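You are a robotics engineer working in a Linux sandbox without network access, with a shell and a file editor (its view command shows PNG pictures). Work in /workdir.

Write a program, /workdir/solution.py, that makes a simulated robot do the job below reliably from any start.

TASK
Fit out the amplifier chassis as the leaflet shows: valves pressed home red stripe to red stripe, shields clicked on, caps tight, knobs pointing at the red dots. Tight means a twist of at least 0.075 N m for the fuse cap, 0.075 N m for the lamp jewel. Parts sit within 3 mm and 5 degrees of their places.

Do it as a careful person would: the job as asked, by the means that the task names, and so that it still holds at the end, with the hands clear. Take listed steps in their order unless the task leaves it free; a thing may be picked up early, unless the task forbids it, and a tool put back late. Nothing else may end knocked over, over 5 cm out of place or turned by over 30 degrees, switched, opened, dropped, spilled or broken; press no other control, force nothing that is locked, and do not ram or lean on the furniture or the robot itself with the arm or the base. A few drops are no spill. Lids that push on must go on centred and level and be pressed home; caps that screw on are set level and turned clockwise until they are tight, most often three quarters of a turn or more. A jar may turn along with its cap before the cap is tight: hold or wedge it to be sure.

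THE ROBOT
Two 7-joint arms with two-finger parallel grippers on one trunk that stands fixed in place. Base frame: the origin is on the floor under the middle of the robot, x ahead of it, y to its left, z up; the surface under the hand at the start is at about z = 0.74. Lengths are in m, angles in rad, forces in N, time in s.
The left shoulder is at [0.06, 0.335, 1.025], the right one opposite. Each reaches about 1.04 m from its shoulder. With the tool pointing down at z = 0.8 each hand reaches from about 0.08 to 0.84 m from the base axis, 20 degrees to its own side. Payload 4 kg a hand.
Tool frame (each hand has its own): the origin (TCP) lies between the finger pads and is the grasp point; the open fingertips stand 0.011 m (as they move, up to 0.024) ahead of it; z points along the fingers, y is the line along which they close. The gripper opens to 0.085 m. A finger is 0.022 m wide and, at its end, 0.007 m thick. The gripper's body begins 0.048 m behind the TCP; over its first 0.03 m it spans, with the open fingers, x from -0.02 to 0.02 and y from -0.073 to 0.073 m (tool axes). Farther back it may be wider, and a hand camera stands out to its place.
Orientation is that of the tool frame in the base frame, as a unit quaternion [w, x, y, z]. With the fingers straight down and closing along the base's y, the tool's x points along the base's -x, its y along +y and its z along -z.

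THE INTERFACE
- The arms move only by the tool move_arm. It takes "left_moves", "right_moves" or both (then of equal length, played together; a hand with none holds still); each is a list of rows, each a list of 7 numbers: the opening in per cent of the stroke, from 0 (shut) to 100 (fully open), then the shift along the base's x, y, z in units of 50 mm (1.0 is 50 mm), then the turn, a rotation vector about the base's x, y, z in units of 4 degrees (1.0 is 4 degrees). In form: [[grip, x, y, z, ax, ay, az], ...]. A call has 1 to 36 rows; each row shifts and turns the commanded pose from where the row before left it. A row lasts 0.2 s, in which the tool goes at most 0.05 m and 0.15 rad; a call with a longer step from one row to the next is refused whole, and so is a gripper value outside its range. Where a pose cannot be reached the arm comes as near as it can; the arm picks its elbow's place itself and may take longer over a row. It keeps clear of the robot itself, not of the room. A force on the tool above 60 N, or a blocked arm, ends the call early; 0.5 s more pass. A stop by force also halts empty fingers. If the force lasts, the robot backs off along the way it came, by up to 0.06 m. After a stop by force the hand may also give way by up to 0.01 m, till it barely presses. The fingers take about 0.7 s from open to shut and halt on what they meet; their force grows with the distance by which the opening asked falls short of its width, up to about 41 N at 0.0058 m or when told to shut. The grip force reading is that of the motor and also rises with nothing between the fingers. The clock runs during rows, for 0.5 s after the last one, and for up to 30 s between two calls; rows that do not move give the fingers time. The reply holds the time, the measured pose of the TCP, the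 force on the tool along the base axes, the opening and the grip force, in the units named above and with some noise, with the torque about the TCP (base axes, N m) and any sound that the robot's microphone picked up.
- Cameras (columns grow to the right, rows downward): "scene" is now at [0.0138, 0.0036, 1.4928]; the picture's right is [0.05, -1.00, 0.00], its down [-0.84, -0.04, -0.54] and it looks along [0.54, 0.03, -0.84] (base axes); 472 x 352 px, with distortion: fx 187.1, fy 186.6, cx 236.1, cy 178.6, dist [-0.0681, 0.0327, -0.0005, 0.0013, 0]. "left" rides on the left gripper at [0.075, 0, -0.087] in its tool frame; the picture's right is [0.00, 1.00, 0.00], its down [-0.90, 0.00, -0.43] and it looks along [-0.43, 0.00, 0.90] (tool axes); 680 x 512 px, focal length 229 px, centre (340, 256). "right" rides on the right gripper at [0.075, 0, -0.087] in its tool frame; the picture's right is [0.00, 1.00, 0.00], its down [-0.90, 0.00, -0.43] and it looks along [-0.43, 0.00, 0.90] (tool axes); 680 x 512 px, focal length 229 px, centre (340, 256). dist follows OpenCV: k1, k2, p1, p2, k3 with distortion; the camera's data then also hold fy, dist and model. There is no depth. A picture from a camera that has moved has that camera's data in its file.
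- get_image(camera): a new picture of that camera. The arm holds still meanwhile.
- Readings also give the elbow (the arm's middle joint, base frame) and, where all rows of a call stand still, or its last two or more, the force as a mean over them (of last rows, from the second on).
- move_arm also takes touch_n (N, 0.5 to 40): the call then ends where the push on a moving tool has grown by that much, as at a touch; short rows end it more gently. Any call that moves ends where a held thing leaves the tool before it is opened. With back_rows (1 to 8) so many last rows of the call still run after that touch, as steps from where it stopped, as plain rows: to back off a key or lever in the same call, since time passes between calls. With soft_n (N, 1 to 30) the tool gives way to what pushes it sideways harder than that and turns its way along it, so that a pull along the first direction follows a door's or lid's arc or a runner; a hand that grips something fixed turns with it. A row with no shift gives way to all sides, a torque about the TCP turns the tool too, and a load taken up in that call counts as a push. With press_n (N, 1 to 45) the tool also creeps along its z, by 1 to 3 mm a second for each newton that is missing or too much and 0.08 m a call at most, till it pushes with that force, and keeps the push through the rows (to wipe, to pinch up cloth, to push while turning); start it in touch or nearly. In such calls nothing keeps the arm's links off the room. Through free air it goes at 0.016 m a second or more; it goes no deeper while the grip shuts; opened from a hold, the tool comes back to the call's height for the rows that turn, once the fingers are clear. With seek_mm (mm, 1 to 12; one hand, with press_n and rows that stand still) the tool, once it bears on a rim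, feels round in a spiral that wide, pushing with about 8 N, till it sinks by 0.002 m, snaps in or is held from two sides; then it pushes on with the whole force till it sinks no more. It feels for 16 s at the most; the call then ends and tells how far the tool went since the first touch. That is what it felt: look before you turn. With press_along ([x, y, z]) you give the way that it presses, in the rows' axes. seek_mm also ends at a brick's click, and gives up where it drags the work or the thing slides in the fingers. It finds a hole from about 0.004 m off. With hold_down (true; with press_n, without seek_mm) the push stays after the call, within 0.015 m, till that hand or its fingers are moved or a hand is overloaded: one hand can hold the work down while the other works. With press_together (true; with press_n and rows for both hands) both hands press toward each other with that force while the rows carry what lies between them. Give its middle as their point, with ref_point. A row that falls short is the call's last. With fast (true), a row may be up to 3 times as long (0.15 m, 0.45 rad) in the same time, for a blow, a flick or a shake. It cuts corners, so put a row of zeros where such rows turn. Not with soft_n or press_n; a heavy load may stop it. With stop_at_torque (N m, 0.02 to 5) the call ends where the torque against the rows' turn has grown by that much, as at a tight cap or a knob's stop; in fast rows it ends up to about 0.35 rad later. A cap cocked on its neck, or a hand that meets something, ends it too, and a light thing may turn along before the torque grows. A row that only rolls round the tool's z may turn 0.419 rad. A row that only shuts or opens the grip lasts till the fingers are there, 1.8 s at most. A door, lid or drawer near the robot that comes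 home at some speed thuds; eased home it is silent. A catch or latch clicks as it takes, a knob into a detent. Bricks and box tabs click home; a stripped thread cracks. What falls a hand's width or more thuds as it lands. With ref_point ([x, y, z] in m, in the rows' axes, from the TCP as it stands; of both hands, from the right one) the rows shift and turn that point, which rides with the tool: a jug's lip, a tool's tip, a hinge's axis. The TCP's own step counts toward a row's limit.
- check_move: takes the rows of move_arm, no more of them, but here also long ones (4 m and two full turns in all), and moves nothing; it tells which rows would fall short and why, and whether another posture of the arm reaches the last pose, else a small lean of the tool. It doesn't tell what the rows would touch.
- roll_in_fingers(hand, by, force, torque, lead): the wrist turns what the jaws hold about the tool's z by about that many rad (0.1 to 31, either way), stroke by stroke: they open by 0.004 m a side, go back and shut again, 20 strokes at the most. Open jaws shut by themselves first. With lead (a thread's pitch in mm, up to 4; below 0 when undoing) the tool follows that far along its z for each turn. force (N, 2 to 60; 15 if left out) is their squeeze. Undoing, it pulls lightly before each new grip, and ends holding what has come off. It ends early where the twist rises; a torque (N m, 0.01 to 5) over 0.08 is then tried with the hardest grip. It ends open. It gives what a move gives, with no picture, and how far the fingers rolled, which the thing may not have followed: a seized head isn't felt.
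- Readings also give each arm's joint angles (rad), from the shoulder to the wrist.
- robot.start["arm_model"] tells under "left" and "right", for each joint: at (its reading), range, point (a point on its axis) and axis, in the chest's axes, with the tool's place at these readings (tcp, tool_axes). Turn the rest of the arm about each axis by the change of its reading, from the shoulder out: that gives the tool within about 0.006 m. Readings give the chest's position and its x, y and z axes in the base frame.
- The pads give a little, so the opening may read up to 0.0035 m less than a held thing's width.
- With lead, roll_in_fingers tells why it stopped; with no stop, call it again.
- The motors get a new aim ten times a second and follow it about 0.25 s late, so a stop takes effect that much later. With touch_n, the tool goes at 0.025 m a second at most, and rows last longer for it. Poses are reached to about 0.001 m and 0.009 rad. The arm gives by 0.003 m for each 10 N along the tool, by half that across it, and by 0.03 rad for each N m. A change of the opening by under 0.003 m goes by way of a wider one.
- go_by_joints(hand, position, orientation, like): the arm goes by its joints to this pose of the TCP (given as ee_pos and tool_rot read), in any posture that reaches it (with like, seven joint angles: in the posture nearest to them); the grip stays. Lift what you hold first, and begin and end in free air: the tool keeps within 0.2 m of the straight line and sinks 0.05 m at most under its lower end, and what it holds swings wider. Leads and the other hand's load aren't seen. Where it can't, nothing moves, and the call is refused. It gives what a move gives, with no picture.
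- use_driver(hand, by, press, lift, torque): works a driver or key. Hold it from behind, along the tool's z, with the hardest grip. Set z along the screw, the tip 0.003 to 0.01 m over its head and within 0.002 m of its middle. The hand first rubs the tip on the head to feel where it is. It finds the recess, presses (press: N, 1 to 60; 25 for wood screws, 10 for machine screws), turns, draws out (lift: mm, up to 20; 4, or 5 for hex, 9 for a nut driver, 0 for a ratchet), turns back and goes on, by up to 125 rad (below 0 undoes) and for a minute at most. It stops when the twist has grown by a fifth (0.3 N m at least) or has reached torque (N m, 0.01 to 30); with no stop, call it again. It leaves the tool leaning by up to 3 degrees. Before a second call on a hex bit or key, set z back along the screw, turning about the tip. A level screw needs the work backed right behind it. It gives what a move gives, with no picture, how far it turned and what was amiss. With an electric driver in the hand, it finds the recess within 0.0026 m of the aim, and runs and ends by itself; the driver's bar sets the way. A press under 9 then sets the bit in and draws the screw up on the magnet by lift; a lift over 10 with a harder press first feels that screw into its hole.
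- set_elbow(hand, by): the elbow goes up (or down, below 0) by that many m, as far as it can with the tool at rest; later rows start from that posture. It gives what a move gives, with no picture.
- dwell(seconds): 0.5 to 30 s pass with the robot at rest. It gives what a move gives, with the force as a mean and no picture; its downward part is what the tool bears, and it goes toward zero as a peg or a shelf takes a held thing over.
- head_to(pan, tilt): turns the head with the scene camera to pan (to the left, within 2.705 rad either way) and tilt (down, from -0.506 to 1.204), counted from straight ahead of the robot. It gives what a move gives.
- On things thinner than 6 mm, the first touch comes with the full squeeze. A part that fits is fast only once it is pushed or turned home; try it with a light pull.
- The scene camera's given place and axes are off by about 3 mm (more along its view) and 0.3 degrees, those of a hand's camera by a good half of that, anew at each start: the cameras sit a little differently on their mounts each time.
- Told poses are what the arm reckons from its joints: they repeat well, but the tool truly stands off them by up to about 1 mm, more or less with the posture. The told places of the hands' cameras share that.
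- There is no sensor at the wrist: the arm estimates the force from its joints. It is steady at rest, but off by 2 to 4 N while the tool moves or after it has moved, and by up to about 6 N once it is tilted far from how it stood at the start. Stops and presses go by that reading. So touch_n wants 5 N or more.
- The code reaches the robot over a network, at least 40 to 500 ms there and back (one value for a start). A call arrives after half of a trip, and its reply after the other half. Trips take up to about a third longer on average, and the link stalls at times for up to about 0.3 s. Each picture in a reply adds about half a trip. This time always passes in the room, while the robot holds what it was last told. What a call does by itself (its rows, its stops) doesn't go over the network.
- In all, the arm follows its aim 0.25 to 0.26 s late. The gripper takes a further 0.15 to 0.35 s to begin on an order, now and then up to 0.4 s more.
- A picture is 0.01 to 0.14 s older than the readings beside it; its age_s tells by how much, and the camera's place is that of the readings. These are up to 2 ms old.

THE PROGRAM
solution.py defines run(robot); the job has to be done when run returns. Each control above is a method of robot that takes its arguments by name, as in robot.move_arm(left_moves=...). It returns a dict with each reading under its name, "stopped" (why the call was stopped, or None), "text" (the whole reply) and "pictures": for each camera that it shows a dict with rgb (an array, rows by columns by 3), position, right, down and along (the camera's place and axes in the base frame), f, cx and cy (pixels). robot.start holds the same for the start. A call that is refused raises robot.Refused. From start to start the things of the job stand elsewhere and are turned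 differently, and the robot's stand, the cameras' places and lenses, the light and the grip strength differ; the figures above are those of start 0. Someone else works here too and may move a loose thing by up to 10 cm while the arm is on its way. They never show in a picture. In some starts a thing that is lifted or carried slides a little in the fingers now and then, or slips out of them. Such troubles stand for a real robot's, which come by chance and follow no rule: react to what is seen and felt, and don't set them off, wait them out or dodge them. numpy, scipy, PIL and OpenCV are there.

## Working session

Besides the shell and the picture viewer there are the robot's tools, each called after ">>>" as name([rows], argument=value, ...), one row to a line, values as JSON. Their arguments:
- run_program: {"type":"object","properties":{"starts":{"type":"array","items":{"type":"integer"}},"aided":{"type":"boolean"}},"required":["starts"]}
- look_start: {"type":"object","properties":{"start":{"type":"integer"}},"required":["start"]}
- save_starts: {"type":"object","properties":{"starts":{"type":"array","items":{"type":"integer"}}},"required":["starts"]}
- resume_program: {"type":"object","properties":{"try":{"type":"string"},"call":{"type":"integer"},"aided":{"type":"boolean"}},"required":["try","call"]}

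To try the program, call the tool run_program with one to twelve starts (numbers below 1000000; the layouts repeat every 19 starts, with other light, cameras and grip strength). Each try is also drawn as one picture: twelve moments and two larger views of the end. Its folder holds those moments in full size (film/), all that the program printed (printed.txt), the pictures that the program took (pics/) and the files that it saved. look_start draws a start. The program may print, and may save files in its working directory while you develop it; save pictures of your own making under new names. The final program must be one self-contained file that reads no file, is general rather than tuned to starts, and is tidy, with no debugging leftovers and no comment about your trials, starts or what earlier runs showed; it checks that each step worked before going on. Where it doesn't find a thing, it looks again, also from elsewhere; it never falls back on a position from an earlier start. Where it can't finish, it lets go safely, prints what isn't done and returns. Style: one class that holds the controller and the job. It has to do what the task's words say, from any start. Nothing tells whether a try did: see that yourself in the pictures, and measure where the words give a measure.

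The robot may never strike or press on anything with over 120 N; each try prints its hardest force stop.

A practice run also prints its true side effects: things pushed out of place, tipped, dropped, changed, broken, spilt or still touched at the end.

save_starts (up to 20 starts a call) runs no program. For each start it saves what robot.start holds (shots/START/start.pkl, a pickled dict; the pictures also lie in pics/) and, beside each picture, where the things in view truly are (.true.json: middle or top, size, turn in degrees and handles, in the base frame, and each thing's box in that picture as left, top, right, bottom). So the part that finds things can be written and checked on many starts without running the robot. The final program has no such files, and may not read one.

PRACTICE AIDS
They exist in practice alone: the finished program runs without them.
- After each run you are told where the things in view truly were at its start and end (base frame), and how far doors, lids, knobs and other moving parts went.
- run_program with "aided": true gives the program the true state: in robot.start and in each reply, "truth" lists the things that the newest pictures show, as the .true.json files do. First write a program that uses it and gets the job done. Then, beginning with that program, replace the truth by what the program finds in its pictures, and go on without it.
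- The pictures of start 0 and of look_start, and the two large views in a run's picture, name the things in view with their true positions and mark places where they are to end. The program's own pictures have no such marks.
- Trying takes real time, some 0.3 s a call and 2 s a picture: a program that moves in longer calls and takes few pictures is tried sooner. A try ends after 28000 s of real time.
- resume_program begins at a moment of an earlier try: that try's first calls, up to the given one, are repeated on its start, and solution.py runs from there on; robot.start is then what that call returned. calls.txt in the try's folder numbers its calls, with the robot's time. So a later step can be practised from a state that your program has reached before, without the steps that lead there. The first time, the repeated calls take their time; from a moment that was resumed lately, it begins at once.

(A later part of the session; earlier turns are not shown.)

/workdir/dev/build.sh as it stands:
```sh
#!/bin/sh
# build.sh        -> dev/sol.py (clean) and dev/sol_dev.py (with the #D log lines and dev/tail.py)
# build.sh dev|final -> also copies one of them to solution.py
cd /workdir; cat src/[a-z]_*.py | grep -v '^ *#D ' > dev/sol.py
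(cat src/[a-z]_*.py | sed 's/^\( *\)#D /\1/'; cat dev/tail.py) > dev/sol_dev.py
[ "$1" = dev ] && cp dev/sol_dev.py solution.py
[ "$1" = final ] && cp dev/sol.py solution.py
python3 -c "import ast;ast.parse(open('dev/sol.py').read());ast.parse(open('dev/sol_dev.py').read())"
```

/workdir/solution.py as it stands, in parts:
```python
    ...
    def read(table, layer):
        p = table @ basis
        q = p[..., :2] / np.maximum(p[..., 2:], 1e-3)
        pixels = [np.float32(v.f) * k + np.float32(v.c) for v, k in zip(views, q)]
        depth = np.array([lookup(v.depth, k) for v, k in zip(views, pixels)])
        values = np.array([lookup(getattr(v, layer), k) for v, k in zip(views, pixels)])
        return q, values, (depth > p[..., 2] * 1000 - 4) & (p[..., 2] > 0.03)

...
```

```bash
cd /workdir; cat dev/tail.py; cp -r src src_033
```

```text
# ---------------------------------------------------------------- dev only
import pickle, time, traceback, resource, builtins
np.set_printoptions(precision=1, suppress=True, linewidth=250)
TN = {'fuse': 'fuse', 'pilot bulb': 'bulb', 'fuse cap': 'fuse cap', 'lamp jewel': 'jewel', 'small valve': 'small valve', 'valve shield': 'shield',
      'power valve': 'power valve', 'rectifier valve': 'rectifier', 'amplifier knob': 'knob'}
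DEV = Record(f=None, job=None, truth=[], n=0, t0=time.time(), call=0)


def log(*a):
    print0(f"{DEV.job.read['clock'] if DEV.job else 0:.0f}#{DEV.call}", *[f'{x:.2f}' if isinstance(x, (float, np.floating)) else x for x in a], file=DEV.f)


print0 = builtins.print


def print(*a):
    log('!!', *a)
    if 'fitted' in a[0] or 'not done' in a[0]:
        print0(*a)


def rel(p):
    return np.round((p - DEV.job.origin) * 1000).astype(int)


def vs(part):
    """part against the latest truth"""
    m = middle_of(part)
    s = f'{part.kind}@{rel(m)} tilt {angle(part.axis, EZ):.0f}' + (f' tr {trust(part):.2f}' if hasattr(part, 'score') else '')
    if part.kind in MARK:
        s += ' mark ' + ('None' if part.mark is None else f'{bearing(part.mark):.1f}')
    for truth in DEV.truth[::-1]:
        T = [t for t in truth if TN.get(t['name']) == part.kind and np.linalg.norm(t['centre'] - m) < 0.02]
        if T:
            t = min(T, key=lambda t: np.linalg.norm(t['centre'] - m))
            s += f" |err {(m - t['centre']) * 1000} ttilt {t['tilt']}"
            if part.kind in MARK and part.mark is not None and t['tilt'] < 8:
                s += f" merr {wrap(bearing(part.mark) - t['yaw'] - (90 if part.kind == 'knob' else -90)):.1f}"
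            break
    return s


def keep(name, **data):
    pickle.dump(data, open(f'{name}_{DEV.call}.pk', 'wb'))


def state():
    j = DEV.job
    return {k: v for k, v in vars(j).items() if k not in ('robot', 'read', 'floor', 'troubles')} | {'read': {k: v for k, v in j.read.items() if k not in ('pictures', 'arm_model')}}


class Proxy:
    def __init__(s, r):
        s.r, s.start, s.Refused = r, dict(r.start), r.Refused
        if 'scene' not in (s.start.get('pictures') or {}):
            s.start['pictures'] = r.get_image(camera='scene')['pictures']

    def __getattr__(s, name):
        def call(**k):
            try:
                reply = getattr(s.r, name)(**k)
            except s.Refused as e:
                log('REFUSED', name, e)
                raise
            DEV.call += 1
            if name == 'get_image':
                DEV.truth = (DEV.truth + [reply.get('truth') or []])[-3:]
                h = k['camera']
                if h in SIDE:
                    j = DEV.job
                    pickle.dump(dict(reply['pictures'][h], hand=h, pose=j.pose(h), width=j.width(h), mount=j.mount[h], offset=j.offset[h], truth=reply.get('truth'),
                                     other=j.other_hand(h), bench=j.bench_colour[h], held=j.held[h]), open(f'p{DEV.call}.pkl', 'wb'))
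            elif name == 'check_move':
                if 'every row' not in reply['text']:
                    log('  check', reply['text'][:330])
            else:
                extra = [l for l in reply['text'].split('\n') if not l.startswith(('left_', 'right_', 'chest', 'head', 'clock', 'stopped')) and 'allow a turn' not in l and l]
                stop = reply['stopped'] or ''
                if extra or stop and 'as much as was asked' not in stop:
                    log('  >', name, {a: b for a, b in k.items() if 'moves' not in a and a not in ('press_along', 'hand')}, stop[:200], extra)
            return reply
        return call


def run(robot):
    DEV.f = open('log.txt', 'w', buffering=1)
    DEV.job = ChassisFitter(Proxy(robot))
    try:
        DEV.job.run()
    except Exception:
        log(traceback.format_exc())
        print0('CRASH')
    log('END cpu', time.process_time(), 'real', time.time() - DEV.t0, 'MB', resource.getrusage(0).ru_maxrss // 1024)
```

```bash
cd /workdir; awk -F'#' '$1>780 && $1<880' runs/033_start236/log.txt | cut -c1-200; echo ----; awk -F'#' '$1>690 && $1<900' runs/033_start238/log.txt | cut -c1-220; echo ---; head -12 runs/033_start208/log.txt | cut -c1-420
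```

```text
786#434   shut 21.20 19.70 off [-0.   0.3 -0.3] F [0.7, 0.4, 0.0]
796#438 on left insert 0.55 [ -0.  -0. -90.]
801#441   load small valve@[ 1 80 60] tilt 0 mark -179.9 turned 19.90 sg 31.62
801#441   hover small valve@[ 1 80 60] tilt 0 mark -179.9 marks 4 [-0.  -0.1  0. ]
805#443   touch [ 0.3  0.4 -1.1] False [-0.8, -1.1, 1.7]
806#444   press [ 0.6  0.3 -2.1] False [-3.7, 1.2, 15.7]
806#445   > move_arm {'press_n': 16, 'seek_mm': 3} stopped in row 6 (left hand): it sank and bears again, or is held from two sides; the commanded pose is now the measured one ['the left tool went sin
815#445   seek [-3.2  1.6 -0.9] False [-0.5, -0.8, 2.2]
816#446 !! small valve: the small valve did not go in
838#458   in air [-20.   0.  90.] small valve@[-131   52   57] tilt 16 tr 0.68 mark -31.3 moved [ 1.5 -0.5  4.7] by 4.92
843#460   unwind right [-0.222, 0.419, 0.806, 1.703, -0.323, 1.162, 2.862]
846#461   unwound right [-0.953, 0.36, -0.22, 1.681, 0.084, 1.11, 2.452]
846#461 on left stand 3.00 [0.  4.2 0. ]
852#464   down small valve@[-146  130  -27] tilt 0 tr 1.00 mark -121.9 above -2.55
869#479 seen left small valve@[-147  130  -27] tilt 0 tr 0.99 mark -119.0 sg 0.94 was 1.00
869#479 grasp left slant 0 insert 0.40 [  0.   0. 120.]
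874#483   glimpse 0.93 small valve@[-147  130  -27] tilt 0 tr 1.07 mark -118.3
----
691#415 check small valve@[ 0 80 33] tilt 0 tr 0.76 mark -178.9 sg 0.85 off [ 0.2 -0.4  0. ] other 0.05 [ 0.1 -0.2 -0.9] 0.44 True
719#429 seen right small valve@[-103  138  -46] tilt 90 tr 0.86 mark None sg inf was 0.85
719#429 push left [-87 180 -28] [-17.5  -0.  -43.5] [-49.6 -52.2   0. ]
764#456 search [-86 198  26] small valve@[-103  138  -46] tilt 90 tr 0.88 mark None
794#471 seen right small valve@[-104  137  -46] tilt 90 tr 0.90 mark None sg inf was 0.88
794#471 push left [-87 180 -28] [-17.5  -0.  -43. ] [-49.1 -52.7   0. ]
842#500 search [-111  170   15] small valve@[-125  112  -46] tilt 90 tr 0.75 mark 15.2
865#518 search [-104  137  -46] small valve@[-124  111  -46] tilt 90 tr 0.79 mark None
889#532 seen right small valve@[-123  111  -46] tilt 90 tr 0.85 mark 14.6 sg 3.01 was 0.79
889#532 grasp right slant 90 pass 4.73 [  2.5  -9.7 -75.4]
896#536   glimpse 0.60 small valve@[-124  111  -46] tilt 90 tr 0.83 mark 14.4
---
5#2   unwind right [-1.471, 0.572, -1.07, 1.66, 0.527, 1.232, 2.03]
8#3   unwound right [-0.955, 0.36, -0.23, 1.682, 0.093, 1.11, 2.445]
12#7   check left hand would fall short: row 2 (row 2: joint 4 at its end (1 is at the shoulder); short by 0.034 m and 0.0 rad; no clear posture reaches the last pose from here; it does with the tool turned by [-0.192, -0.192, 0.0] rad about the base axes)
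12#8   check left hand would fall short: row 4, 5, 6, 7, 8, 9, 10, 11, 12, 13, 14, 15, 16, 17, 18, 19, 20, 21, 22, 23, 24, 25, 26, 27 (row 4: joint 7 at its end (1 is at the shoulder); short by 0.001 m and 0.105 rad; no clear posture reaches the last pose from here; it does with the tool turned by [-0.192, -0.192, 0.0] rad about the base axe
12#8   noway left [-20  -1  90] [0. 0. 0.] -> [-18 -70  90] [0. 0. 0.] route [69.9  0. ]
12#9   check left hand would fall short: row 2, 3, 4 (row 2: joint 4 at its end (1 is at the shoulder); short by 0.001 m and 0.105 rad; no clear posture reaches the last pose from here; it does with the tool turned by [0.0, -0.471, -0.227] rad about the base axes)
12#10   check left hand would fall short: row 4, 5, 6, 7, 8, 9, 10, 11, 12, 13, 14, 15, 16, 17, 18, 19, 20, 21, 22, 23, 24, 25, 26, 27, 28 (row 4: joint 7 at its end (1 is at the shoulder); short by 0.0 m and 0.209 rad; no clear posture reaches the last pose from here; it does with the tool turned by [0.0, -0.471, -0.227] rad about the base a
12#10   noway left [-20  -1  90] [0. 0. 0.] -> [-20  -1  90] [25.  0.  0.] route [ 0.1 25. ]
30#19 calibrated left 4 [-0.   2.6 -2.4  1.2  4.7 -4.4] [664.6 -50.4 797.1] 0.05
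91#61 survey left 14 [np.int64(210), -320] [ -8 246 -46]
91#61    rectifier[ 21 273  -2]0/1.11 small valve[ 24 221 -14]0/1.01 power valve[149 327 -15]0/1.00 small valve[-34 218 -14]0/0.98 power valve[ 82 224  -9]0/0.98 small valve[-36 270 -14]0/0.95 fuse[-96 268 -36]0/0.89 fuse[-77  25   3]90/0.63 thumb nut[108 283 -39]94/0.61 fuse[-87 387 -46]85/0.56 thumb nut[-126  377  -46]124/0.56 fuse[-47 387 -53]90/0.55
135#81 calibrated right 6 [ 1.4 -1.2  1.3  1.3 -1.4  0.9] [663.9 -49.5 795.7] 0.01
```

View /workdir/runs/033_start507/film.png

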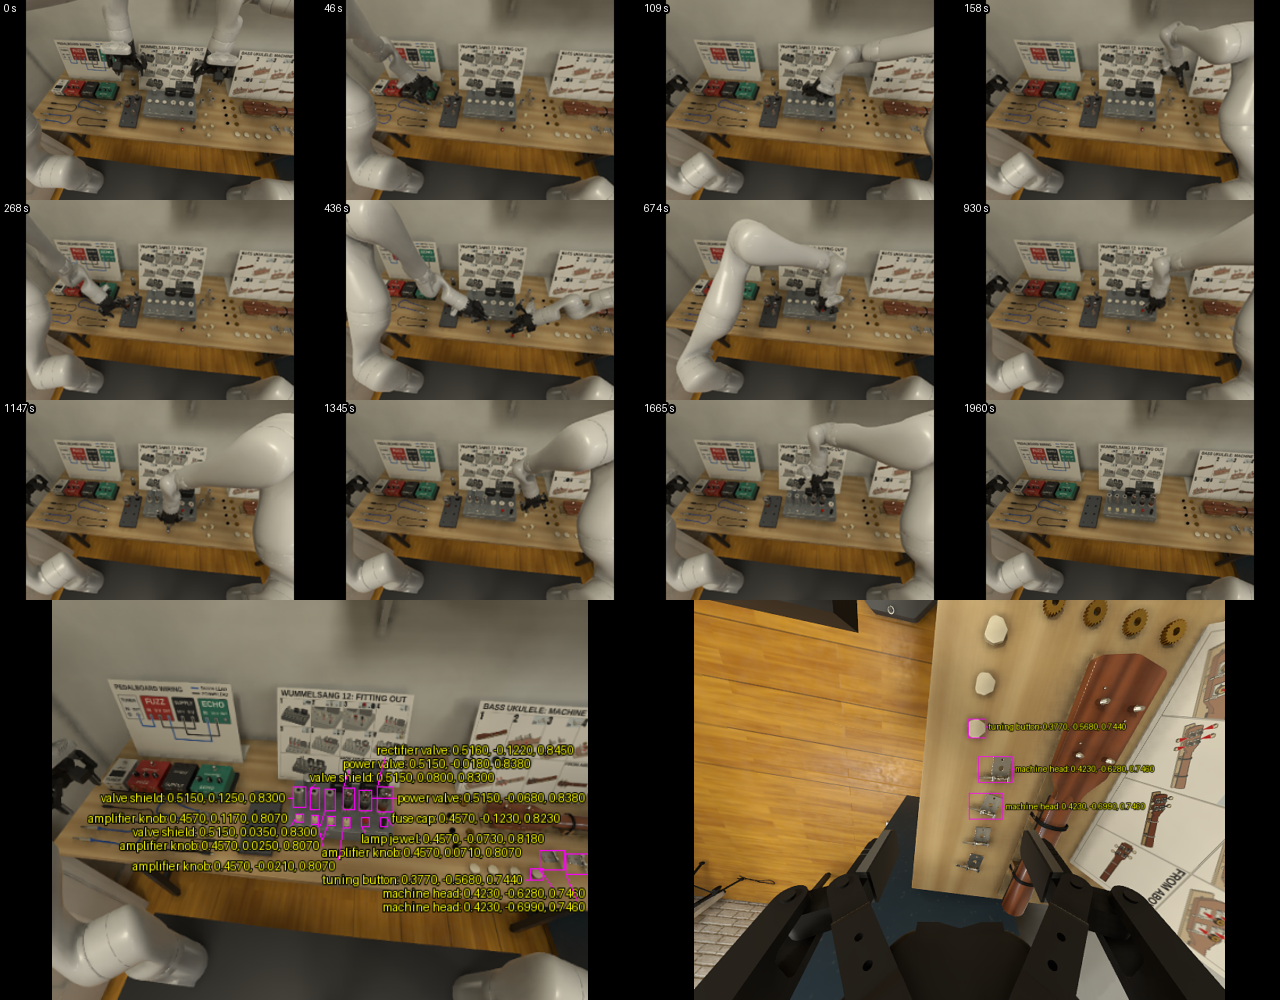

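```bash
cd /workdir; sh dev/build.sh dev; cat dev/faults.py >> solution.py; python3 -c "import ast;ast.parse(open('solution.py').read())"; ls -d runs/032_*
```

```text
runs/032_start0
runs/032_start12
runs/032_start15
runs/032_start4
runs/032_start6
runs/032_start9
```

>>> run_program(starts=[9,12,4,15], aided=true)

```text
start 9: the program ran to its end; ended at 2821 s after 1669 calls; force stops 0; side effects: none; picture: runs/034_start9/film.png
truly, at the start (base frame, m): pilot bulb middle [0.329, 0.013, 0.753], turned -54.0 degrees; fuse cap middle [0.337, -0.081, 0.749], turned 1.0 degrees; lamp jewel middle [0.369, -0.312, 0.751], turned -39.0 degrees; small valve middle [0.498, 0.227, 0.782], turned -132.0 degrees; small valve middle [0.447, 0.286, 0.782], turned -37.0 degrees; small valve middle [0.435, 0.2, 0.769], turned -18.0 degrees; valve shield middle [0.61, -0.212, 0.773], turned -90.0 degrees; valve shield middle [0.769, -0.286, 0.773], turned -120.0 degrees; valve shield middle [0.558, -0.225, 0.773], turned -93.0 degrees; power valve middle [0.694, 0.276, 0.781], turned -116.0 degrees; power valve middle [0.556, 0.22, 0.787], turned -152.0 degrees; rectifier valve middle [0.504, 0.279, 0.794], turned -72.0 degrees; amplifier knob middle [0.384, -0.098, 0.748], turned -56.0 degrees; amplifier knob middle [0.495, -0.308, 0.748], turned 7.0 degrees; amplifier knob middle [0.33, -0.151, 0.748], turned -19.0 degrees; amplifier knob middle [0.411, -0.304, 0.748], turned 177.0 degrees
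truly, at the end (base frame, m): fuse cap middle [0.457, -0.122, 0.823], turned -44.0 degrees; lamp jewel middle [0.457, -0.072, 0.818], turned -34.0 degrees; valve shield middle [0.515, 0.035, 0.83], turned -130.0 degrees; valve shield middle [0.515, 0.08, 0.83], turned 11.0 degrees; valve shield middle [0.515, 0.125, 0.83], turned 95.0 degrees; power valve middle [0.515, -0.018, 0.838], turned -90.0 degrees; power valve middle [0.515, -0.068, 0.838], turned -90.0 degrees; rectifier valve middle [0.515, -0.122, 0.845], turned -91.0 degrees; amplifier knob middle [0.376, -0.162, 0.75], turned -19.0 degrees; amplifier knob middle [0.457, -0.02, 0.807], turned -89.0 degrees; amplifier knob middle [0.457, 0.118, 0.807], turned -89.0 degrees; amplifier knob middle [0.457, 0.026, 0.807], turned -90.0 degrees; tuning button middle [0.377, -0.568, 0.744], turned -75.0 degrees; machine head middle [0.423, -0.628, 0.746], turned -82.0 degrees; machine head middle [0.423, -0.699, 0.746], turned -100.0 degrees; tuning button middle [0.376, -0.506, 0.744], turned -90.0 degrees
all parts are fitted

start 12: the program ran to its end; ended at 2364 s after 1531 calls; force stops 0; side effects: none; picture: runs/034_start12/film.png
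truly, at the start (base frame, m): fuse middle [0.375, 0.166, 0.76], turned -90.0 degrees; pilot bulb middle [0.341, -0.052, 0.753], turned -163.0 degrees; fuse cap middle [0.288, -0.18, 0.749], turned 111.0 degrees; lamp jewel middle [0.474, -0.365, 0.751], turned 151.0 degrees; small valve middle [0.499, 0.072, 0.776], turned 99.0 degrees; small valve middle [0.434, 0.166, 0.782], turned -30.0 degrees; small valve middle [0.399, 0.072, 0.776], turned 42.0 degrees; valve shield middle [0.553, -0.321, 0.773], turned -93.0 degrees; valve shield middle [0.682, -0.366, 0.773], turned -88.0 degrees; valve shield middle [0.507, -0.302, 0.773], turned -96.0 degrees; power valve middle [0.654, 0.185, 0.781], turned -106.0 degrees; power valve middle [0.55, 0.114, 0.787], turned -145.0 degrees; rectifier valve middle [0.492, 0.166, 0.794], turned -65.0 degrees; amplifier knob middle [0.328, -0.295, 0.748], turned -60.0 degrees; amplifier knob middle [0.336, -0.366, 0.748], turned 57.0 degrees; amplifier knob middle [0.332, -0.191, 0.748], turned 140.0 degrees
truly, at the end (base frame, m): fuse cap middle [0.318, -0.001, 0.749], turned -88.0 degrees; lamp jewel middle [0.407, -0.172, 0.818], turned -134.0 degrees; valve shield middle [0.465, -0.065, 0.83], turned 86.0 degrees; valve shield middle [0.465, 0.025, 0.83], turned 132.0 degrees; valve shield middle [0.465, -0.02, 0.83], turned 148.0 degrees; power valve middle [0.465, -0.118, 0.838], turned -89.0 degrees; power valve middle [0.465, -0.168, 0.838], turned -93.0 degrees; rectifier valve middle [0.466, -0.222, 0.845], turned -90.0 degrees; amplifier knob middle [0.407, -0.028, 0.807], turned -90.0 degrees; amplifier knob middle [0.291, -0.331, 0.75], turned 88.0 degrees; amplifier knob middle [0.407, 0.018, 0.807],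 turned -90.0 degrees; amplifier knob middle [0.407, -0.074, 0.807], turned -92.0 degrees; tuning button middle [0.326, -0.606, 0.744], turned -90.0 degrees; tuning button middle [0.327, -0.668, 0.744], turned -75.0 degrees; tuning button middle [0.327, -0.545, 0.744], turned -102.0 degrees; machine head middle [0.373, -0.728, 0.746], turned -82.0 degrees
all parts are fitted

start 4: the program ran to its end; ended at 2332 s after 1374 calls; force stops 0; side effects: none; picture: runs/034_start4/film.png
truly, at the start (base frame, m): fuse middle [0.351, 0.277, 0.76], turned -92.0 degrees; pilot bulb middle [0.353, 0.34, 0.753], turned -61.0 degrees; fuse cap middle [0.455, -0.222, 0.749], turned 98.0 degrees; lamp jewel middle [0.339, -0.328, 0.751], turned 18.0 degrees; small valve middle [0.466, 0.222, 0.782], turned -127.0 degrees; small valve middle [0.448, 0.338, 0.769], turned -35.0 degrees; small valve middle [0.408, 0.224, 0.782], turned -72.0 degrees; valve shield middle [0.562, -0.217, 0.773], turned -88.0 degrees; valve shield middle [0.543, -0.303, 0.773], turned 48.0 degrees; valve shield middle [0.513, -0.195, 0.773], turned -114.0 degrees; power valve middle [0.526, 0.272, 0.787], turned -52.0 degrees; power valve middle [0.524, 0.22, 0.787], turned -147.0 degrees; rectifier valve middle [0.468, 0.274, 0.794], turned -67.0 degrees; amplifier knob middle [0.513, -0.25, 0.748], turned 91.0 degrees; amplifier knob middle [0.48, -0.288, 0.748], turned 1.0 degrees; amplifier knob middle [0.293, -0.179, 0.748], turned -179.0 degrees
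truly, at the end (base frame, m): fuse cap middle [0.407, -0.122, 0.823], turned 55.0 degrees; valve shield middle [0.465, 0.08, 0.83], turned 2.0 degrees; valve shield middle [0.465, 0.035, 0.831], turned 85.0 degrees; valve shield middle [0.465, 0.125, 0.83], turned -4.0 degrees; power valve middle [0.465, -0.018, 0.838], turned -90.0 degrees; power valve middle [0.465, -0.068, 0.838], turned -91.0 degrees; rectifier valve middle [0.495, -0.005, 0.85], turned -105.0 degrees; amplifier knob middle [0.407, -0.02, 0.807], turned -90.0 degrees; amplifier knob middle [0.407, 0.026, 0.807], turned -90.0 degrees; amplifier knob middle [0.407, 0.118, 0.807], turned -91.0 degrees; amplifier knob middle [0.407, 0.072, 0.807], turned -89.0 degrees; machine head middle [0.373, -0.628, 0.746], turned -82.0 degrees; tuning button middle [0.327, -0.568, 0.744], turned -75.0 degrees; machine head middle [0.373, -0.699, 0.746], turned -100.0 degrees; tuning button middle [0.326, -0.506, 0.744], turned -90.0 degrees; blue patch lead middle [0.4, 0.489, 0.743]
all parts are fitted

start 15: the program ran to its end; ended at 1938 s after 1064 calls; force stops 0; side effects: none; picture: runs/034_start15/film.png
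truly, at the start (base frame, m): fuse middle [0.358, 0.266, 0.76], turned -91.0 degrees; pilot bulb middle [0.338, 0.315, 0.753], turned -45.0 degrees; fuse cap middle [0.294, -0.08, 0.749], turned -167.0 degrees; lamp jewel middle [0.278, -0.235, 0.751], turned -51.0 degrees; small valve middle [0.475, 0.213, 0.782], turned -126.0 degrees; small valve middle [0.409, 0.301, 0.769], turned -68.0 degrees; small valve middle [0.417, 0.213, 0.782], turned -71.0 degrees; valve shield middle [0.509, -0.26, 0.773], turned -108.0 degrees; valve shield middle [0.611, -0.258, 0.773], turned 46.0 degrees; valve shield middle [0.513, -0.202, 0.773], turned -76.0 degrees; power valve middle [0.68, 0.305, 0.781], turned -2.0 degrees; power valve middle [0.533, 0.212, 0.787], turned -146.0 degrees; rectifier valve middle [0.475, 0.265, 0.794], turned -66.0 degrees; amplifier knob middle [0.456, -0.221, 0.748], turned -73.0 degrees; amplifier knob middle [0.41, -0.186, 0.748], turned -166.0 degrees; amplifier knob middle [0.286, -0.138, 0.748], turned 152.0 degrees
truly, at the end (base frame, m): fuse cap middle [0.407, -0.122, 0.823], turned -112.0 degrees; lamp jewel middle [0.407, -0.072, 0.818], turned -62.0 degrees; valve shield middle [0.465, 0.08, 0.83], turned 153.0 degrees; valve shield middle [0.465, 0.125, 0.83], turned 167.0 degrees; valve shield middle [0.465, 0.035, 0.83], turned 54.0 degrees; power valve middle [0.465, -0.018, 0.838], turned -91.0 degrees; power valve middle [0.465, -0.068, 0.838], turned -91.0 degrees; rectifier valve middle [0.465, -0.122, 0.845], turned -90.0 degrees; amplifier knob middle [0.407, -0.02, 0.807], turned -90.0 degrees; amplifier knob middle [0.407, 0.026, 0.807], turned -90.0 degrees; amplifier knob middle [0.407, 0.118, 0.807], turned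 -90.0 degrees; amplifier knob middle [0.407, 0.072, 0.807], turned -90.0 degrees; machine head middle [0.373, -0.628, 0.746], turned -82.0 degrees; tuning button middle [0.327, -0.568, 0.744], turned -75.0 degrees; machine head middle [0.373, -0.699, 0.746], turned -100.0 degrees; tuning button middle [0.326, -0.506, 0.744], turned -90.0 degrees
all parts are fitted
```

```bash
cd /workdir; grep -E 'FAULT (drop|GAVE)|fallen|Trace|CRASH' runs/034_*/log.txt | cut -c10-190
```

```text
start12/log.txt:428#262 FAULT drop fuse cap at [-149  -89   21] [([-193, -101, -47], 87)]
start12/log.txt:821#517 FAULT drop fuse cap at [-143   99   -8] [([-146, 99, -47], 87)]
start12/log.txt:850#539 FAULT GAVE UP fuse cap
start12/log.txt:1231#777 FAULT drop shield at [  34 -151  160] [([35, -150, 33], 0)]
start12/log.txt:1418#896 FAULT drop power valve at [  0 -68 133] [([91, -234, -41], 93)]
start12/log.txt:1832#1160 FAULT drop knob at [-58  71  62] [([-57, 72, 12], 0)]
start12/log.txt:1864#1182   fallen in knob@[-58  72  12] tilt 0 tr 0.79 mark None |err [-0.7  0.5  0.4] ttilt 0
start12/log.txt:1940#1242 FAULT drop knob at [-58 -21 102] [([-57, -20, 12], 0)]
start12/log.txt:1976#1263   fallen in knob@[-58 -20  12] tilt 0 tr 0.95 mark None |err [-0.6  0.1  0.4] ttilt 0
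start12/log.txt:2356#1529 FAULT GAVE UP knob
start15/log.txt:1305#686 FAULT drop power valve at [-139  -19  170] [([-114, 45, -41], 93)]
start15/log.txt:1588#851 FAULT drop knob at [-84  67  51] [([-84, 68, 9], 0)]
start15/log.txt:1661#899 FAULT drop knob at [-57 118  61] [([-59, 118, 12], 0)]
start15/log.txt:1698#920   fallen in knob@[-58 118  12] tilt 0 tr 0.83 mark None |err [ 0.3 -0.3  0.2] ttilt 0
start4/log.txt:349#229 FAULT drop jewel at [-76 -72  61] [([-291, 63, -739], 0)]
start4/log.txt:560#359 FAULT GAVE UP jewel
start4/log.txt:1476#844 FAULT drop power valve at [  1 -18 155] [([-18, 15, 22], 107)]
start4/log.txt:1568#890 FAULT drop power valve at [-50  28  63] [([-30, 35, 15], 91)]
start4/log.txt:1926#1110 FAULT drop rectifier at [  1   9 208] [([34, -3, 57], 64)]
start4/log.txt:2076#1218 FAULT GAVE UP rectifier
start9/log.txt:255#185 FAULT drop fuse at [-123  269  104] [([-122, 267, -20], 0)]
start9/log.txt:407#273 FAULT drop jewel at [-146 -311   75] [([-131, -252, -46], 90)]
start9/log.txt:530#345 FAULT drop jewel at [-138   -3   75] [([-137, -4, -45], 0)]
start9/log.txt:1163#674 FAULT drop shield at [  1  35 146] [([1, 35, 34], 0)]
start9/log.txt:1202#696   fallen in shield@[ 0 35 35] tilt 0 tr 0.82 |err [-0.8 -0.8  0.6] ttilt 0
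start9/log.txt:1360#794 FAULT drop shield at [ 175 -345  120] [([175, -346, -23], 0)]
start9/log.txt:1791#1030 FAULT drop rectifier at [-10 225 209] [([86, 185, -38], 91)]
start9/log.txt:1866#1077 FAULT drop rectifier at [-130   -2   72] [([-103, 3, -39], 91)]
start9/log.txt:2195#1251 FAULT drop knob at [-57 117  62] [([-57, 118, 12], 0)]
start9/log.txt:2230#1273   fallen in knob@[-58 118  12] tilt 0 tr 0.75 mark None |err [-1.1 -0.3  0.6] ttilt 0
start9/log.txt:2327#1337 FAULT drop knob at [-130  -98   22] [([-138, -162, -46], 90)]
start9/log.txt:2817#1667 FAULT GAVE UP knob
```

```bash
cd /workdir; awk -F'#' '$1>2320' runs/034_start9/log.txt | cut -c1-230 | head -60; echo ------; awk -F'#' '$1>2000' runs/034_start12/log.txt | cut -c1-230 | head -70
```

```text
2324#1333   shut 20.40 27.20 off [0.8 0.2 0.8] F [-0.8, 1.7, 2.2]
2327#1334 on left insert 0.42 [  0.1   0.1 150. ]
2327#1337 FAULT drop knob at [-130  -98   22] [([-138, -162, -46], 90)]
2333#1339   SLIP at [-131  -98    1]
2333#1339 !! knob: the knob slipped out
2362#1359 search [-131  -98    1] knob@[ -21 -308  -48] tilt 0 tr 1.08 mark 97.9 |err [-1.5 -0.7  0.5] ttilt 0 merr 0.9 knob@[-104 -304  -48] tilt 0 tr 0.96 mark -93.1 |err [-1.3 -0.4  0.5] ttilt 0 merr -0.1
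2377#1371 seen right knob@[ -21 -309  -48] tilt 0 tr 0.89 mark 97.5 |err [-1.5 -0.9  0.5] ttilt 0 merr 0.5 sg 0.42 was 1.08
2377#1371 grasp right slant 0 insert 0.84 [  0.   0. -90.]
2384#1375   glimpse 0.69 knob@[ -21 -309  -48] tilt 0 tr 0.90 mark 97.5 |err [-1.5 -1.1  0.5] ttilt 0 merr 0.5
2389#1378   shut 20.40 28.00 off [0.1 0.7 0.1] F [-0.5, -1.3, 1.5]
2392#1379 on right insert 0.52 [ -0.   -0.1 170. ]
2397#1382   load knob@[-58 -20  44] tilt 0 mark -0.1 |err [-0.2 -0.4 -0.3] ttilt 0 merr -0.1 turned 0.16 sg 0.76
2397#1382   hover knob@[-58 -20  44] tilt 0 mark 0.0 |err [-0.2 -0.4 -0.3] ttilt 0 merr 0.0 marks 4 [-0.2  0.2  0. ]
2399#1384   > move_arm {'touch_n': 6} stopped in row 10 (right hand): the force on the tool changed by as much as was asked; the commanded pose now lies on the row's line, as far along as the tool got ['heard: snap']
2401#1384   touch [ 0.6 -0.6 -0.4] True [-0.3, -0.9, -0.5]
2411#1394 check knob@[-58 -20  11] tilt 0 tr 0.73 mark 0.7 |err [-0.5 -0.3  0. ] ttilt 0 merr -0.3 sg 0.48 off [0.4 0.  0. ] other 0.06 [-0.   0.   0.8] 2.25 True
2429#1406 seen right knob@[-105 -304  -48] tilt 0 tr 0.97 mark -92.9 |err [-1.4 -0.7  0.5] ttilt 0 merr 0.1 sg 0.38 was 0.96
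2429#1406 grasp right slant 0 insert 1.00 [  0.   0. 110.]
2435#1410   glimpse 0.83 knob@[-105 -304  -48] tilt 0 tr 1.01 mark -93.0 |err [-1.4 -0.5  0.5] ttilt 0 merr 0.0
2442#1414   shut 20.40 28.10 off [-0.2  0.6 -0.4] F [-0.2, -1.2, 0.8]
2444#1415 on right insert 0.62 [  -0.1    0.3 -160. ]
2450#1418   load knob@[-58  27  44] tilt 0 mark -0.2 |err [-0.7 -0.1 -0.2] ttilt 0 merr -0.2 turned 0.54 sg 0.88
2450#1418   hover knob@[-58  27  44] tilt 0 mark 0.4 |err [-0.7 -0.1 -0.2] ttilt 0 merr 0.4 marks 4 [-0.1 -0.   0. ]
2454#1420   touch [0.2 0.1 9.2] False [-1.1, -1.6, 0.8]
2454#1421   > move_arm {'press_n': 10, 'seek_mm': 3} stopped in row 6 (right hand): it sank and bears again, or is held from two sides; the commanded pose is now the measured one ['the right tool went since the first touch: [0.0, 
2456#1421   seek [ 0.2 -0.5 -0.1] True [-2.3, -1.2, 1.6]
2465#1431 check knob@[-58  26  11] tilt 0 tr 0.77 mark -0.4 |err [-1.2 -0.3  0. ] ttilt 0 merr -0.4 sg 0.46 off [-0.4  0.   0. ] other 0.00 [-0.4  0.  -0.1] 0.27 True
2471#1433   unwind right [-1.311, 0.457, -0.766, 1.665, 0.34, 1.162, 2.204]
2474#1434   unwound right [-0.948, 0.36, -0.22, 1.682, 0.087, 1.11, 2.449]
2496#1448 unclear left knob@[-140 -163  -48] tilt 0 tr 0.54 mark None |err [-2.3 -1.4 -1.5] ttilt 90
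2496#1448 !! knob: the knob is not plain to see
2518#1462 unclear right knob@[-138 -392  -47] tilt 49 tr 0.54 mark None
2518#1462 !! knob: the knob is not plain to see
2540#1476 unclear left knob@[-143 -440  -46] tilt 90 tr 0.63 mark None
2540#1476 !! knob: the knob is not plain to see
2561#1490 !! knob: the knob is not there
2580#1502 !! knob: the knob is not there
2601#1514 unclear right knob@[-141 -505  -46] tilt 131 tr 0.56 mark None
2601#1514 !! knob: the knob is not plain to see
2620#1526 unclear right knob@[-144 -567  -46] tilt 90 tr 0.62 mark None
2620#1526 !! knob: the knob is not plain to see
2676#1570 survey left 14 [np.int64(196), np.int64(-226)] [-42 258 -46]
2676#1570    fuse[-44 388 -45]82/0.62 fuse[-85 388 -46]83/0.58 thumb nut[-169  377  -48]90/0.57
2734#1614 survey right 14 [np.int64(196), np.int64(-226)] [-42 258 -46]
2734#1614    thumb nut[  39 -350  -51]0/1.20 thumb nut[ -17 -350  -51]0/1.16 thumb nut[  95 -350  -51]0/1.13 thumb nut[ -73 -350  -51]0/1.11 knob[-141 -162  -48]0/0.66 bulb[-148 -395  -52]90/0.64 knob[-143 -440  -46]90/0.63 knob[-
2766#1629 unclear left knob@[-141 -162  -48] tilt 0 tr 0.56 mark None |err [-2.6 -0.7 -1.5] ttilt 90
2766#1629 !! knob: the knob is not plain to see
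2784#1643 unclear right knob@[-141 -442  -46] tilt 90 tr 0.56 mark None
2784#1643 !! knob: the knob is not plain to see
2803#1655 unclear right knob@[-143 -568  -46] tilt 90 tr 0.54 mark None
2803#1655 !! knob: the knob is not plain to see
2817#1667 unclear right knob@[-139 -505  -47] tilt 54 tr 0.58 mark None
2817#1667 !! knob: the knob is not plain to see
2817#1667 FAULT GAVE UP knob
2821#1669 !! all parts are fitted
2821#1669 END cpu 198.11 real 2641.61 MB 270
------
2005#1279   glimpse 0.82 knob@[-58 -20  12] tilt 3 tr 0.94 mark 5.6 |err [-0.8  0.1  0.8] ttilt 0 merr -0.4
2012#1283   shut 20.80 20.60 off [ 0.1 -0.7 -0.1] F [1.1, 0.5, 0.0]
2014#1284 on left insert 0.51 [-0.  -0.1  0. ]
2015#1287   load knob@[-58  26  44] tilt 0 mark -0.1 |err [-0.8  0.1  0.5] ttilt 3 merr -0.1 turned -0.56 sg 0.78
2015#1287   hover knob@[-58  26  44] tilt 0 mark -0.6 |err [-0.8  0.1  0.5] ttilt 3 merr -0.6 marks 2 [0.3 0.  0. ]
2020#1290   touch [ 0.8 -0.4 10.8] False [1.3, -1.2, 0.6]
2020#1291   > move_arm {'press_n': 10, 'seek_mm': 3} stopped in row 6 (left hand): it sank and bears again, or is held from two sides; the commanded pose is now the measured one ['the left tool went since the first touch: [-0.0017
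2033#1291   seek [-0.7 -0.5 -0.5] True [0.9, 0.1, 0.7]
2048#1301 check knob@[-58  26  11] tilt 0 tr 0.86 mark -5.0 |err [-0.8  0.3  0. ] ttilt 0 merr 0.0 sg 0.43 off [-0.2  0.2  0. ] other 0.03 [-0.2  0.3  0.3] 0.95 True
2056#1310 check knob@[-58  26  11] tilt 0 tr 0.81 mark -5.0 |err [-1.   0.3  0. ] ttilt 0 merr -0.0 sg 0.45 off [-0.4  0.2  0. ] other 0.03 [-0.5  0.4  0.2] 2.64 True
2056#1310 grasp left slant 0 insert 0.68 [0. 0. 0.]
2064#1314   glimpse 0.76 knob@[-58  26  11] tilt 2 tr 0.86 mark -4.9 |err [-0.9  0.1  0.6] ttilt 0 merr 0.1
2069#1317   shut 20.80 21.30 off [-0.1 -0.1 -0.5] F [2.1, -0.5, 0.2]
2086#1328 check knob@[-58  26  11] tilt 0 tr 0.83 mark -1.6 |err [-0.8  0.5  0. ] ttilt 0 merr 0.4 sg 0.43 off [-0.2  0.4  0. ] other 0.04 [-0.4  0.2  0.7] 1.81 True
2091#1330   unwind left [-1.559, 0.71, -1.323, 1.665, 0.705, 1.337, 1.855]
2095#1331   unwound left [-0.953, 0.361, -0.225, 1.681, 0.091, 1.11, 2.445]
2109#1343 seen right knob@[-130 -266  -48] tilt 0 tr 0.91 mark 146.6 |err [-1.3  0.5  0.5] ttilt 0 merr -0.4 sg 0.42 was 0.76
2109#1343 grasp right slant 20 insert 2.80 [ 17.3  10.  120. ]
2113#1347   glimpse 0.68 knob@[-130 -266  -48] tilt 0 tr 0.89 mark 146.5 |err [-1.3  0.7  0.5] ttilt 0 merr -0.5
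2120#1351   shut 20.30 21.10 off [ 0.  -0.5 -0.1] F [-1.3, 2.3, 2.0]
2122#1352 on right insert 1.75 [ -9.9 -17.1 -30. ]
2122#1354   > move_arm {} stopped in row 14 (right hand): the held thing left the tool; the commanded pose is now the measured one ['heard: thud']
2128#1356   SLIP at [-114 -211   61]
2128#1356 !! knob: the knob slipped out
2149#1375 search [-114 -211   61]
2168#1389 unclear left knob@[-138 -393  -48] tilt 0 tr 0.58 mark None
2168#1389 !! knob: the knob is not plain to see
2188#1403 unclear right knob@[-140 -444  -46] tilt 90 tr 0.52 mark None
2188#1403 !! knob: the knob is not plain to see
2211#1417 unclear left knob@[-173 -231  -48] tilt 0 tr 0.64 mark None |err [ 0.   0.6 -1.5] ttilt 86
2211#1417 !! knob: the knob is not plain to see
2264#1459 survey left 14 [np.int64(208), np.int64(-214)] [ -2 240 -46]
2264#1459    thumb nut[-151   99  -51]0/0.68 thumb nut[-145   98  -45]29/0.67 thumb nut[-127  379  -47]120/0.58 thumb nut[-169  380  -48]129/0.57 bulb[-85 390 -52]90/0.55
2318#1503 survey right 14 [np.int64(208), np.int64(-214)] [ -2 240 -46]
2318#1503    thumb nut[  39 -350  -51]0/1.12 thumb nut[ -73 -350  -51]0/1.08 thumb nut[ -17 -350  -51]0/1.08 thumb nut[  95 -350  -51]0/1.07 knob[-137 -443  -46]127/0.68 knob[-174 -230  -48]0/0.63 knob[-138 -390  -45]132/0.63 fuse
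2338#1515 unclear right knob@[-138 -442  -46] tilt 127 tr 0.53 mark None
2338#1515 !! knob: the knob is not plain to see
2356#1529 unclear left knob@[-173 -230  -48] tilt 0 tr 0.61 mark None |err [ 0.3  1.  -1.5] ttilt 86
2356#1529 !! knob: the knob is not plain to see
2356#1529 FAULT GAVE UP knob
2364#1531 !! all parts are fitted
2364#1531 END cpu 176.52 real 2284.29 MB 266
```

```bash
cd /workdir; awk -F'#' '$1>420 && $1<860' runs/034_start12/log.txt | cut -c1-210 | head -80
```

```text
426#258   shut 17.60 20.90 off [0.4 0.  1. ] F [-0.6, 0.6, 0.4]
428#259 on left insert 0.81 [  0.   0. 140.]
428#262 FAULT drop fuse cap at [-149  -89   21] [([-193, -101, -47], 87)]
434#264   SLIP at [-149  -89    0]
434#264 !! fuse cap: the fuse cap slipped out
459#284 search [-149  -89    0]
520#330 survey left 14 [np.int64(208), np.int64(-214)] [ -2 240 -46]
520#330    rectifier[ 27 266  -2]0/1.14 small valve[-66 173 -20]24/1.06 power valve[ 84 214  -9]0/1.04 power valve[189 285 -14]0/1.01 small valve[-31 266 -14]0/1.00 small valve[ 34 173 -20]26/0.99 fuse[-76 -21 
534#332   unwind left [-1.429, 0.524, -0.969, 1.669, 0.459, 1.194, 2.096]
536#333   unwound left [-0.96, 0.36, -0.232, 1.682, 0.091, 1.11, 2.45]
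582#375 survey right 14 [np.int64(208), np.int64(-214)] [ -2 240 -46]
582#375    thumb nut[  39 -350  -51]0/1.11 thumb nut[ -17 -350  -51]0/1.10 thumb nut[  95 -350  -51]0/1.09 thumb nut[ -73 -350  -51]0/1.06 knob[ -49 -256  -48]0/0.98 knob[-138 -194  -48]0/0.95 knob[-130 -266  -
612#389 seen left fuse cap@[-193 -100  -48] tilt 90 tr 0.99 |err [ 0.1  0.9 -0.2] ttilt 87 sg inf was 0.84
612#389 grasp left slant 90 lay 7.98 [   0.    -0.  -167.6]
621#393   glimpse 0.80 fuse cap@[-194 -100  -48] tilt 90 tr 1.02 |err [-0.3  0.8 -0.2] ttilt 87
621#394   > move_arm {}  ["left hand out of reach, approached as far as the arm can: row 34 (row 34: the arm would meet the robot's body; short by 0.0 m and 0.07 rad)"]
628#395   > move_arm {}  ["left hand out of reach, approached as far as the arm can: row 1 (row 1: the arm would meet the robot's body; short by 0.001 m and 0.332 rad)"]
629#396   > move_arm {}  ["left hand out of reach, approached as far as the arm can: row 1 (row 1: the arm would meet the robot's body; short by 0.0 m and 0.07 rad)"]
630#396   short left [-195 -101    8] [-0.   0.  11.9] [ 3.2 50.4]
630#396 !! fuse cap: the arm fell short
630#397   check left hand would fall short: row 3, 4, 5, 6, 7 (row 3: joint 7 at its end (1 is at the shoulder); short by 0.012 m and 0.122 rad; another posture of the arm reaches the last pose)
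654#411 seen left fuse cap@[-193 -100  -48] tilt 90 tr 0.94 |err [ 0.   1.  -0.2] ttilt 87 sg inf was 0.99
654#411 grasp left slant 90 lay 7.98 [   0.    -0.  -167.1]
661#415   glimpse 0.82 fuse cap@[-193 -100  -48] tilt 90 tr 0.99 |err [ 0.   1.  -0.2] ttilt 87
667#419   shut 17.60 21.40 off [-0.2  0.1 -0.3] F [0.2, 1.1, -0.8]
670#420 on left lay 7.17 [0.  0.3 0. ]
679#423   down fuse cap@[-146  100  -48] tilt 90 tr 1.00 above -0.30
707#440 !! fuse cap: the fuse cap is not there
733#461 search [-146  100  -48] fuse cap@[-197  126  -48] tilt 90 tr 1.05 |err [-0.7 -0.4 -0.2] ttilt 90
748#473 seen left fuse cap@[-197  127  -48] tilt 90 tr 0.93 |err [-0.5  0.6 -0.2] ttilt 90 sg inf was 1.05
748#473 grasp right slant 90 lay 7.98 [   0.    -0.  -144.1]
760#479   glimpse 0.77 fuse cap@[-197  127  -48] tilt 90 tr 0.96 |err [-0.8  0.  -0.2] ttilt 90
776#484   shut 17.60 20.40 off [-0.4 -0.3 -0.5] F [-1.5, 1.2, 0.8]
778#485 on right lay 7.18 [ 0. -0.  0.]
783#488   down fuse cap@[-145  100  -48] tilt 90 tr 1.00 above -0.70
790#495   check right hand would fall short: row 5, 6, 7, 8, 9, 10, 11, 12, 13, 14, 15, 16, 17, 18, 19, 20, 21, 22, 23, 24, 25, 26, 27, 28, 29, 30, 31, 32 (row 5: joint 6, 7 at its end (1 is at the shoulder); s
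804#504 seen right fuse cap@[-145  100  -48] tilt 90 tr 0.87 |err [-0.6  1.  -0.2] ttilt 90 sg inf was 1.00
804#504 grasp right slant 90 lay 7.98 [ -0.    0.  179.2]
812#508   glimpse 0.75 fuse cap@[-145  100  -48] tilt 90 tr 0.91 |err [-0.6  1.1 -0.2] ttilt 90
818#512   shut 17.90 21.20 off [0.6 0.3 0. ] F [0.0, 1.4, 1.1]
820#513 on right lay 7.17 [  -0.     0.1 -180. ]
821#517 FAULT drop fuse cap at [-143   99   -8] [([-146, 99, -47], 87)]
826#519   SLIP at [-145  100  -29]
826#519 !! fuse cap: the fuse cap slipped out
850#539 search [-145  100  -29]
850#539 FAULT GAVE UP fuse cap
```

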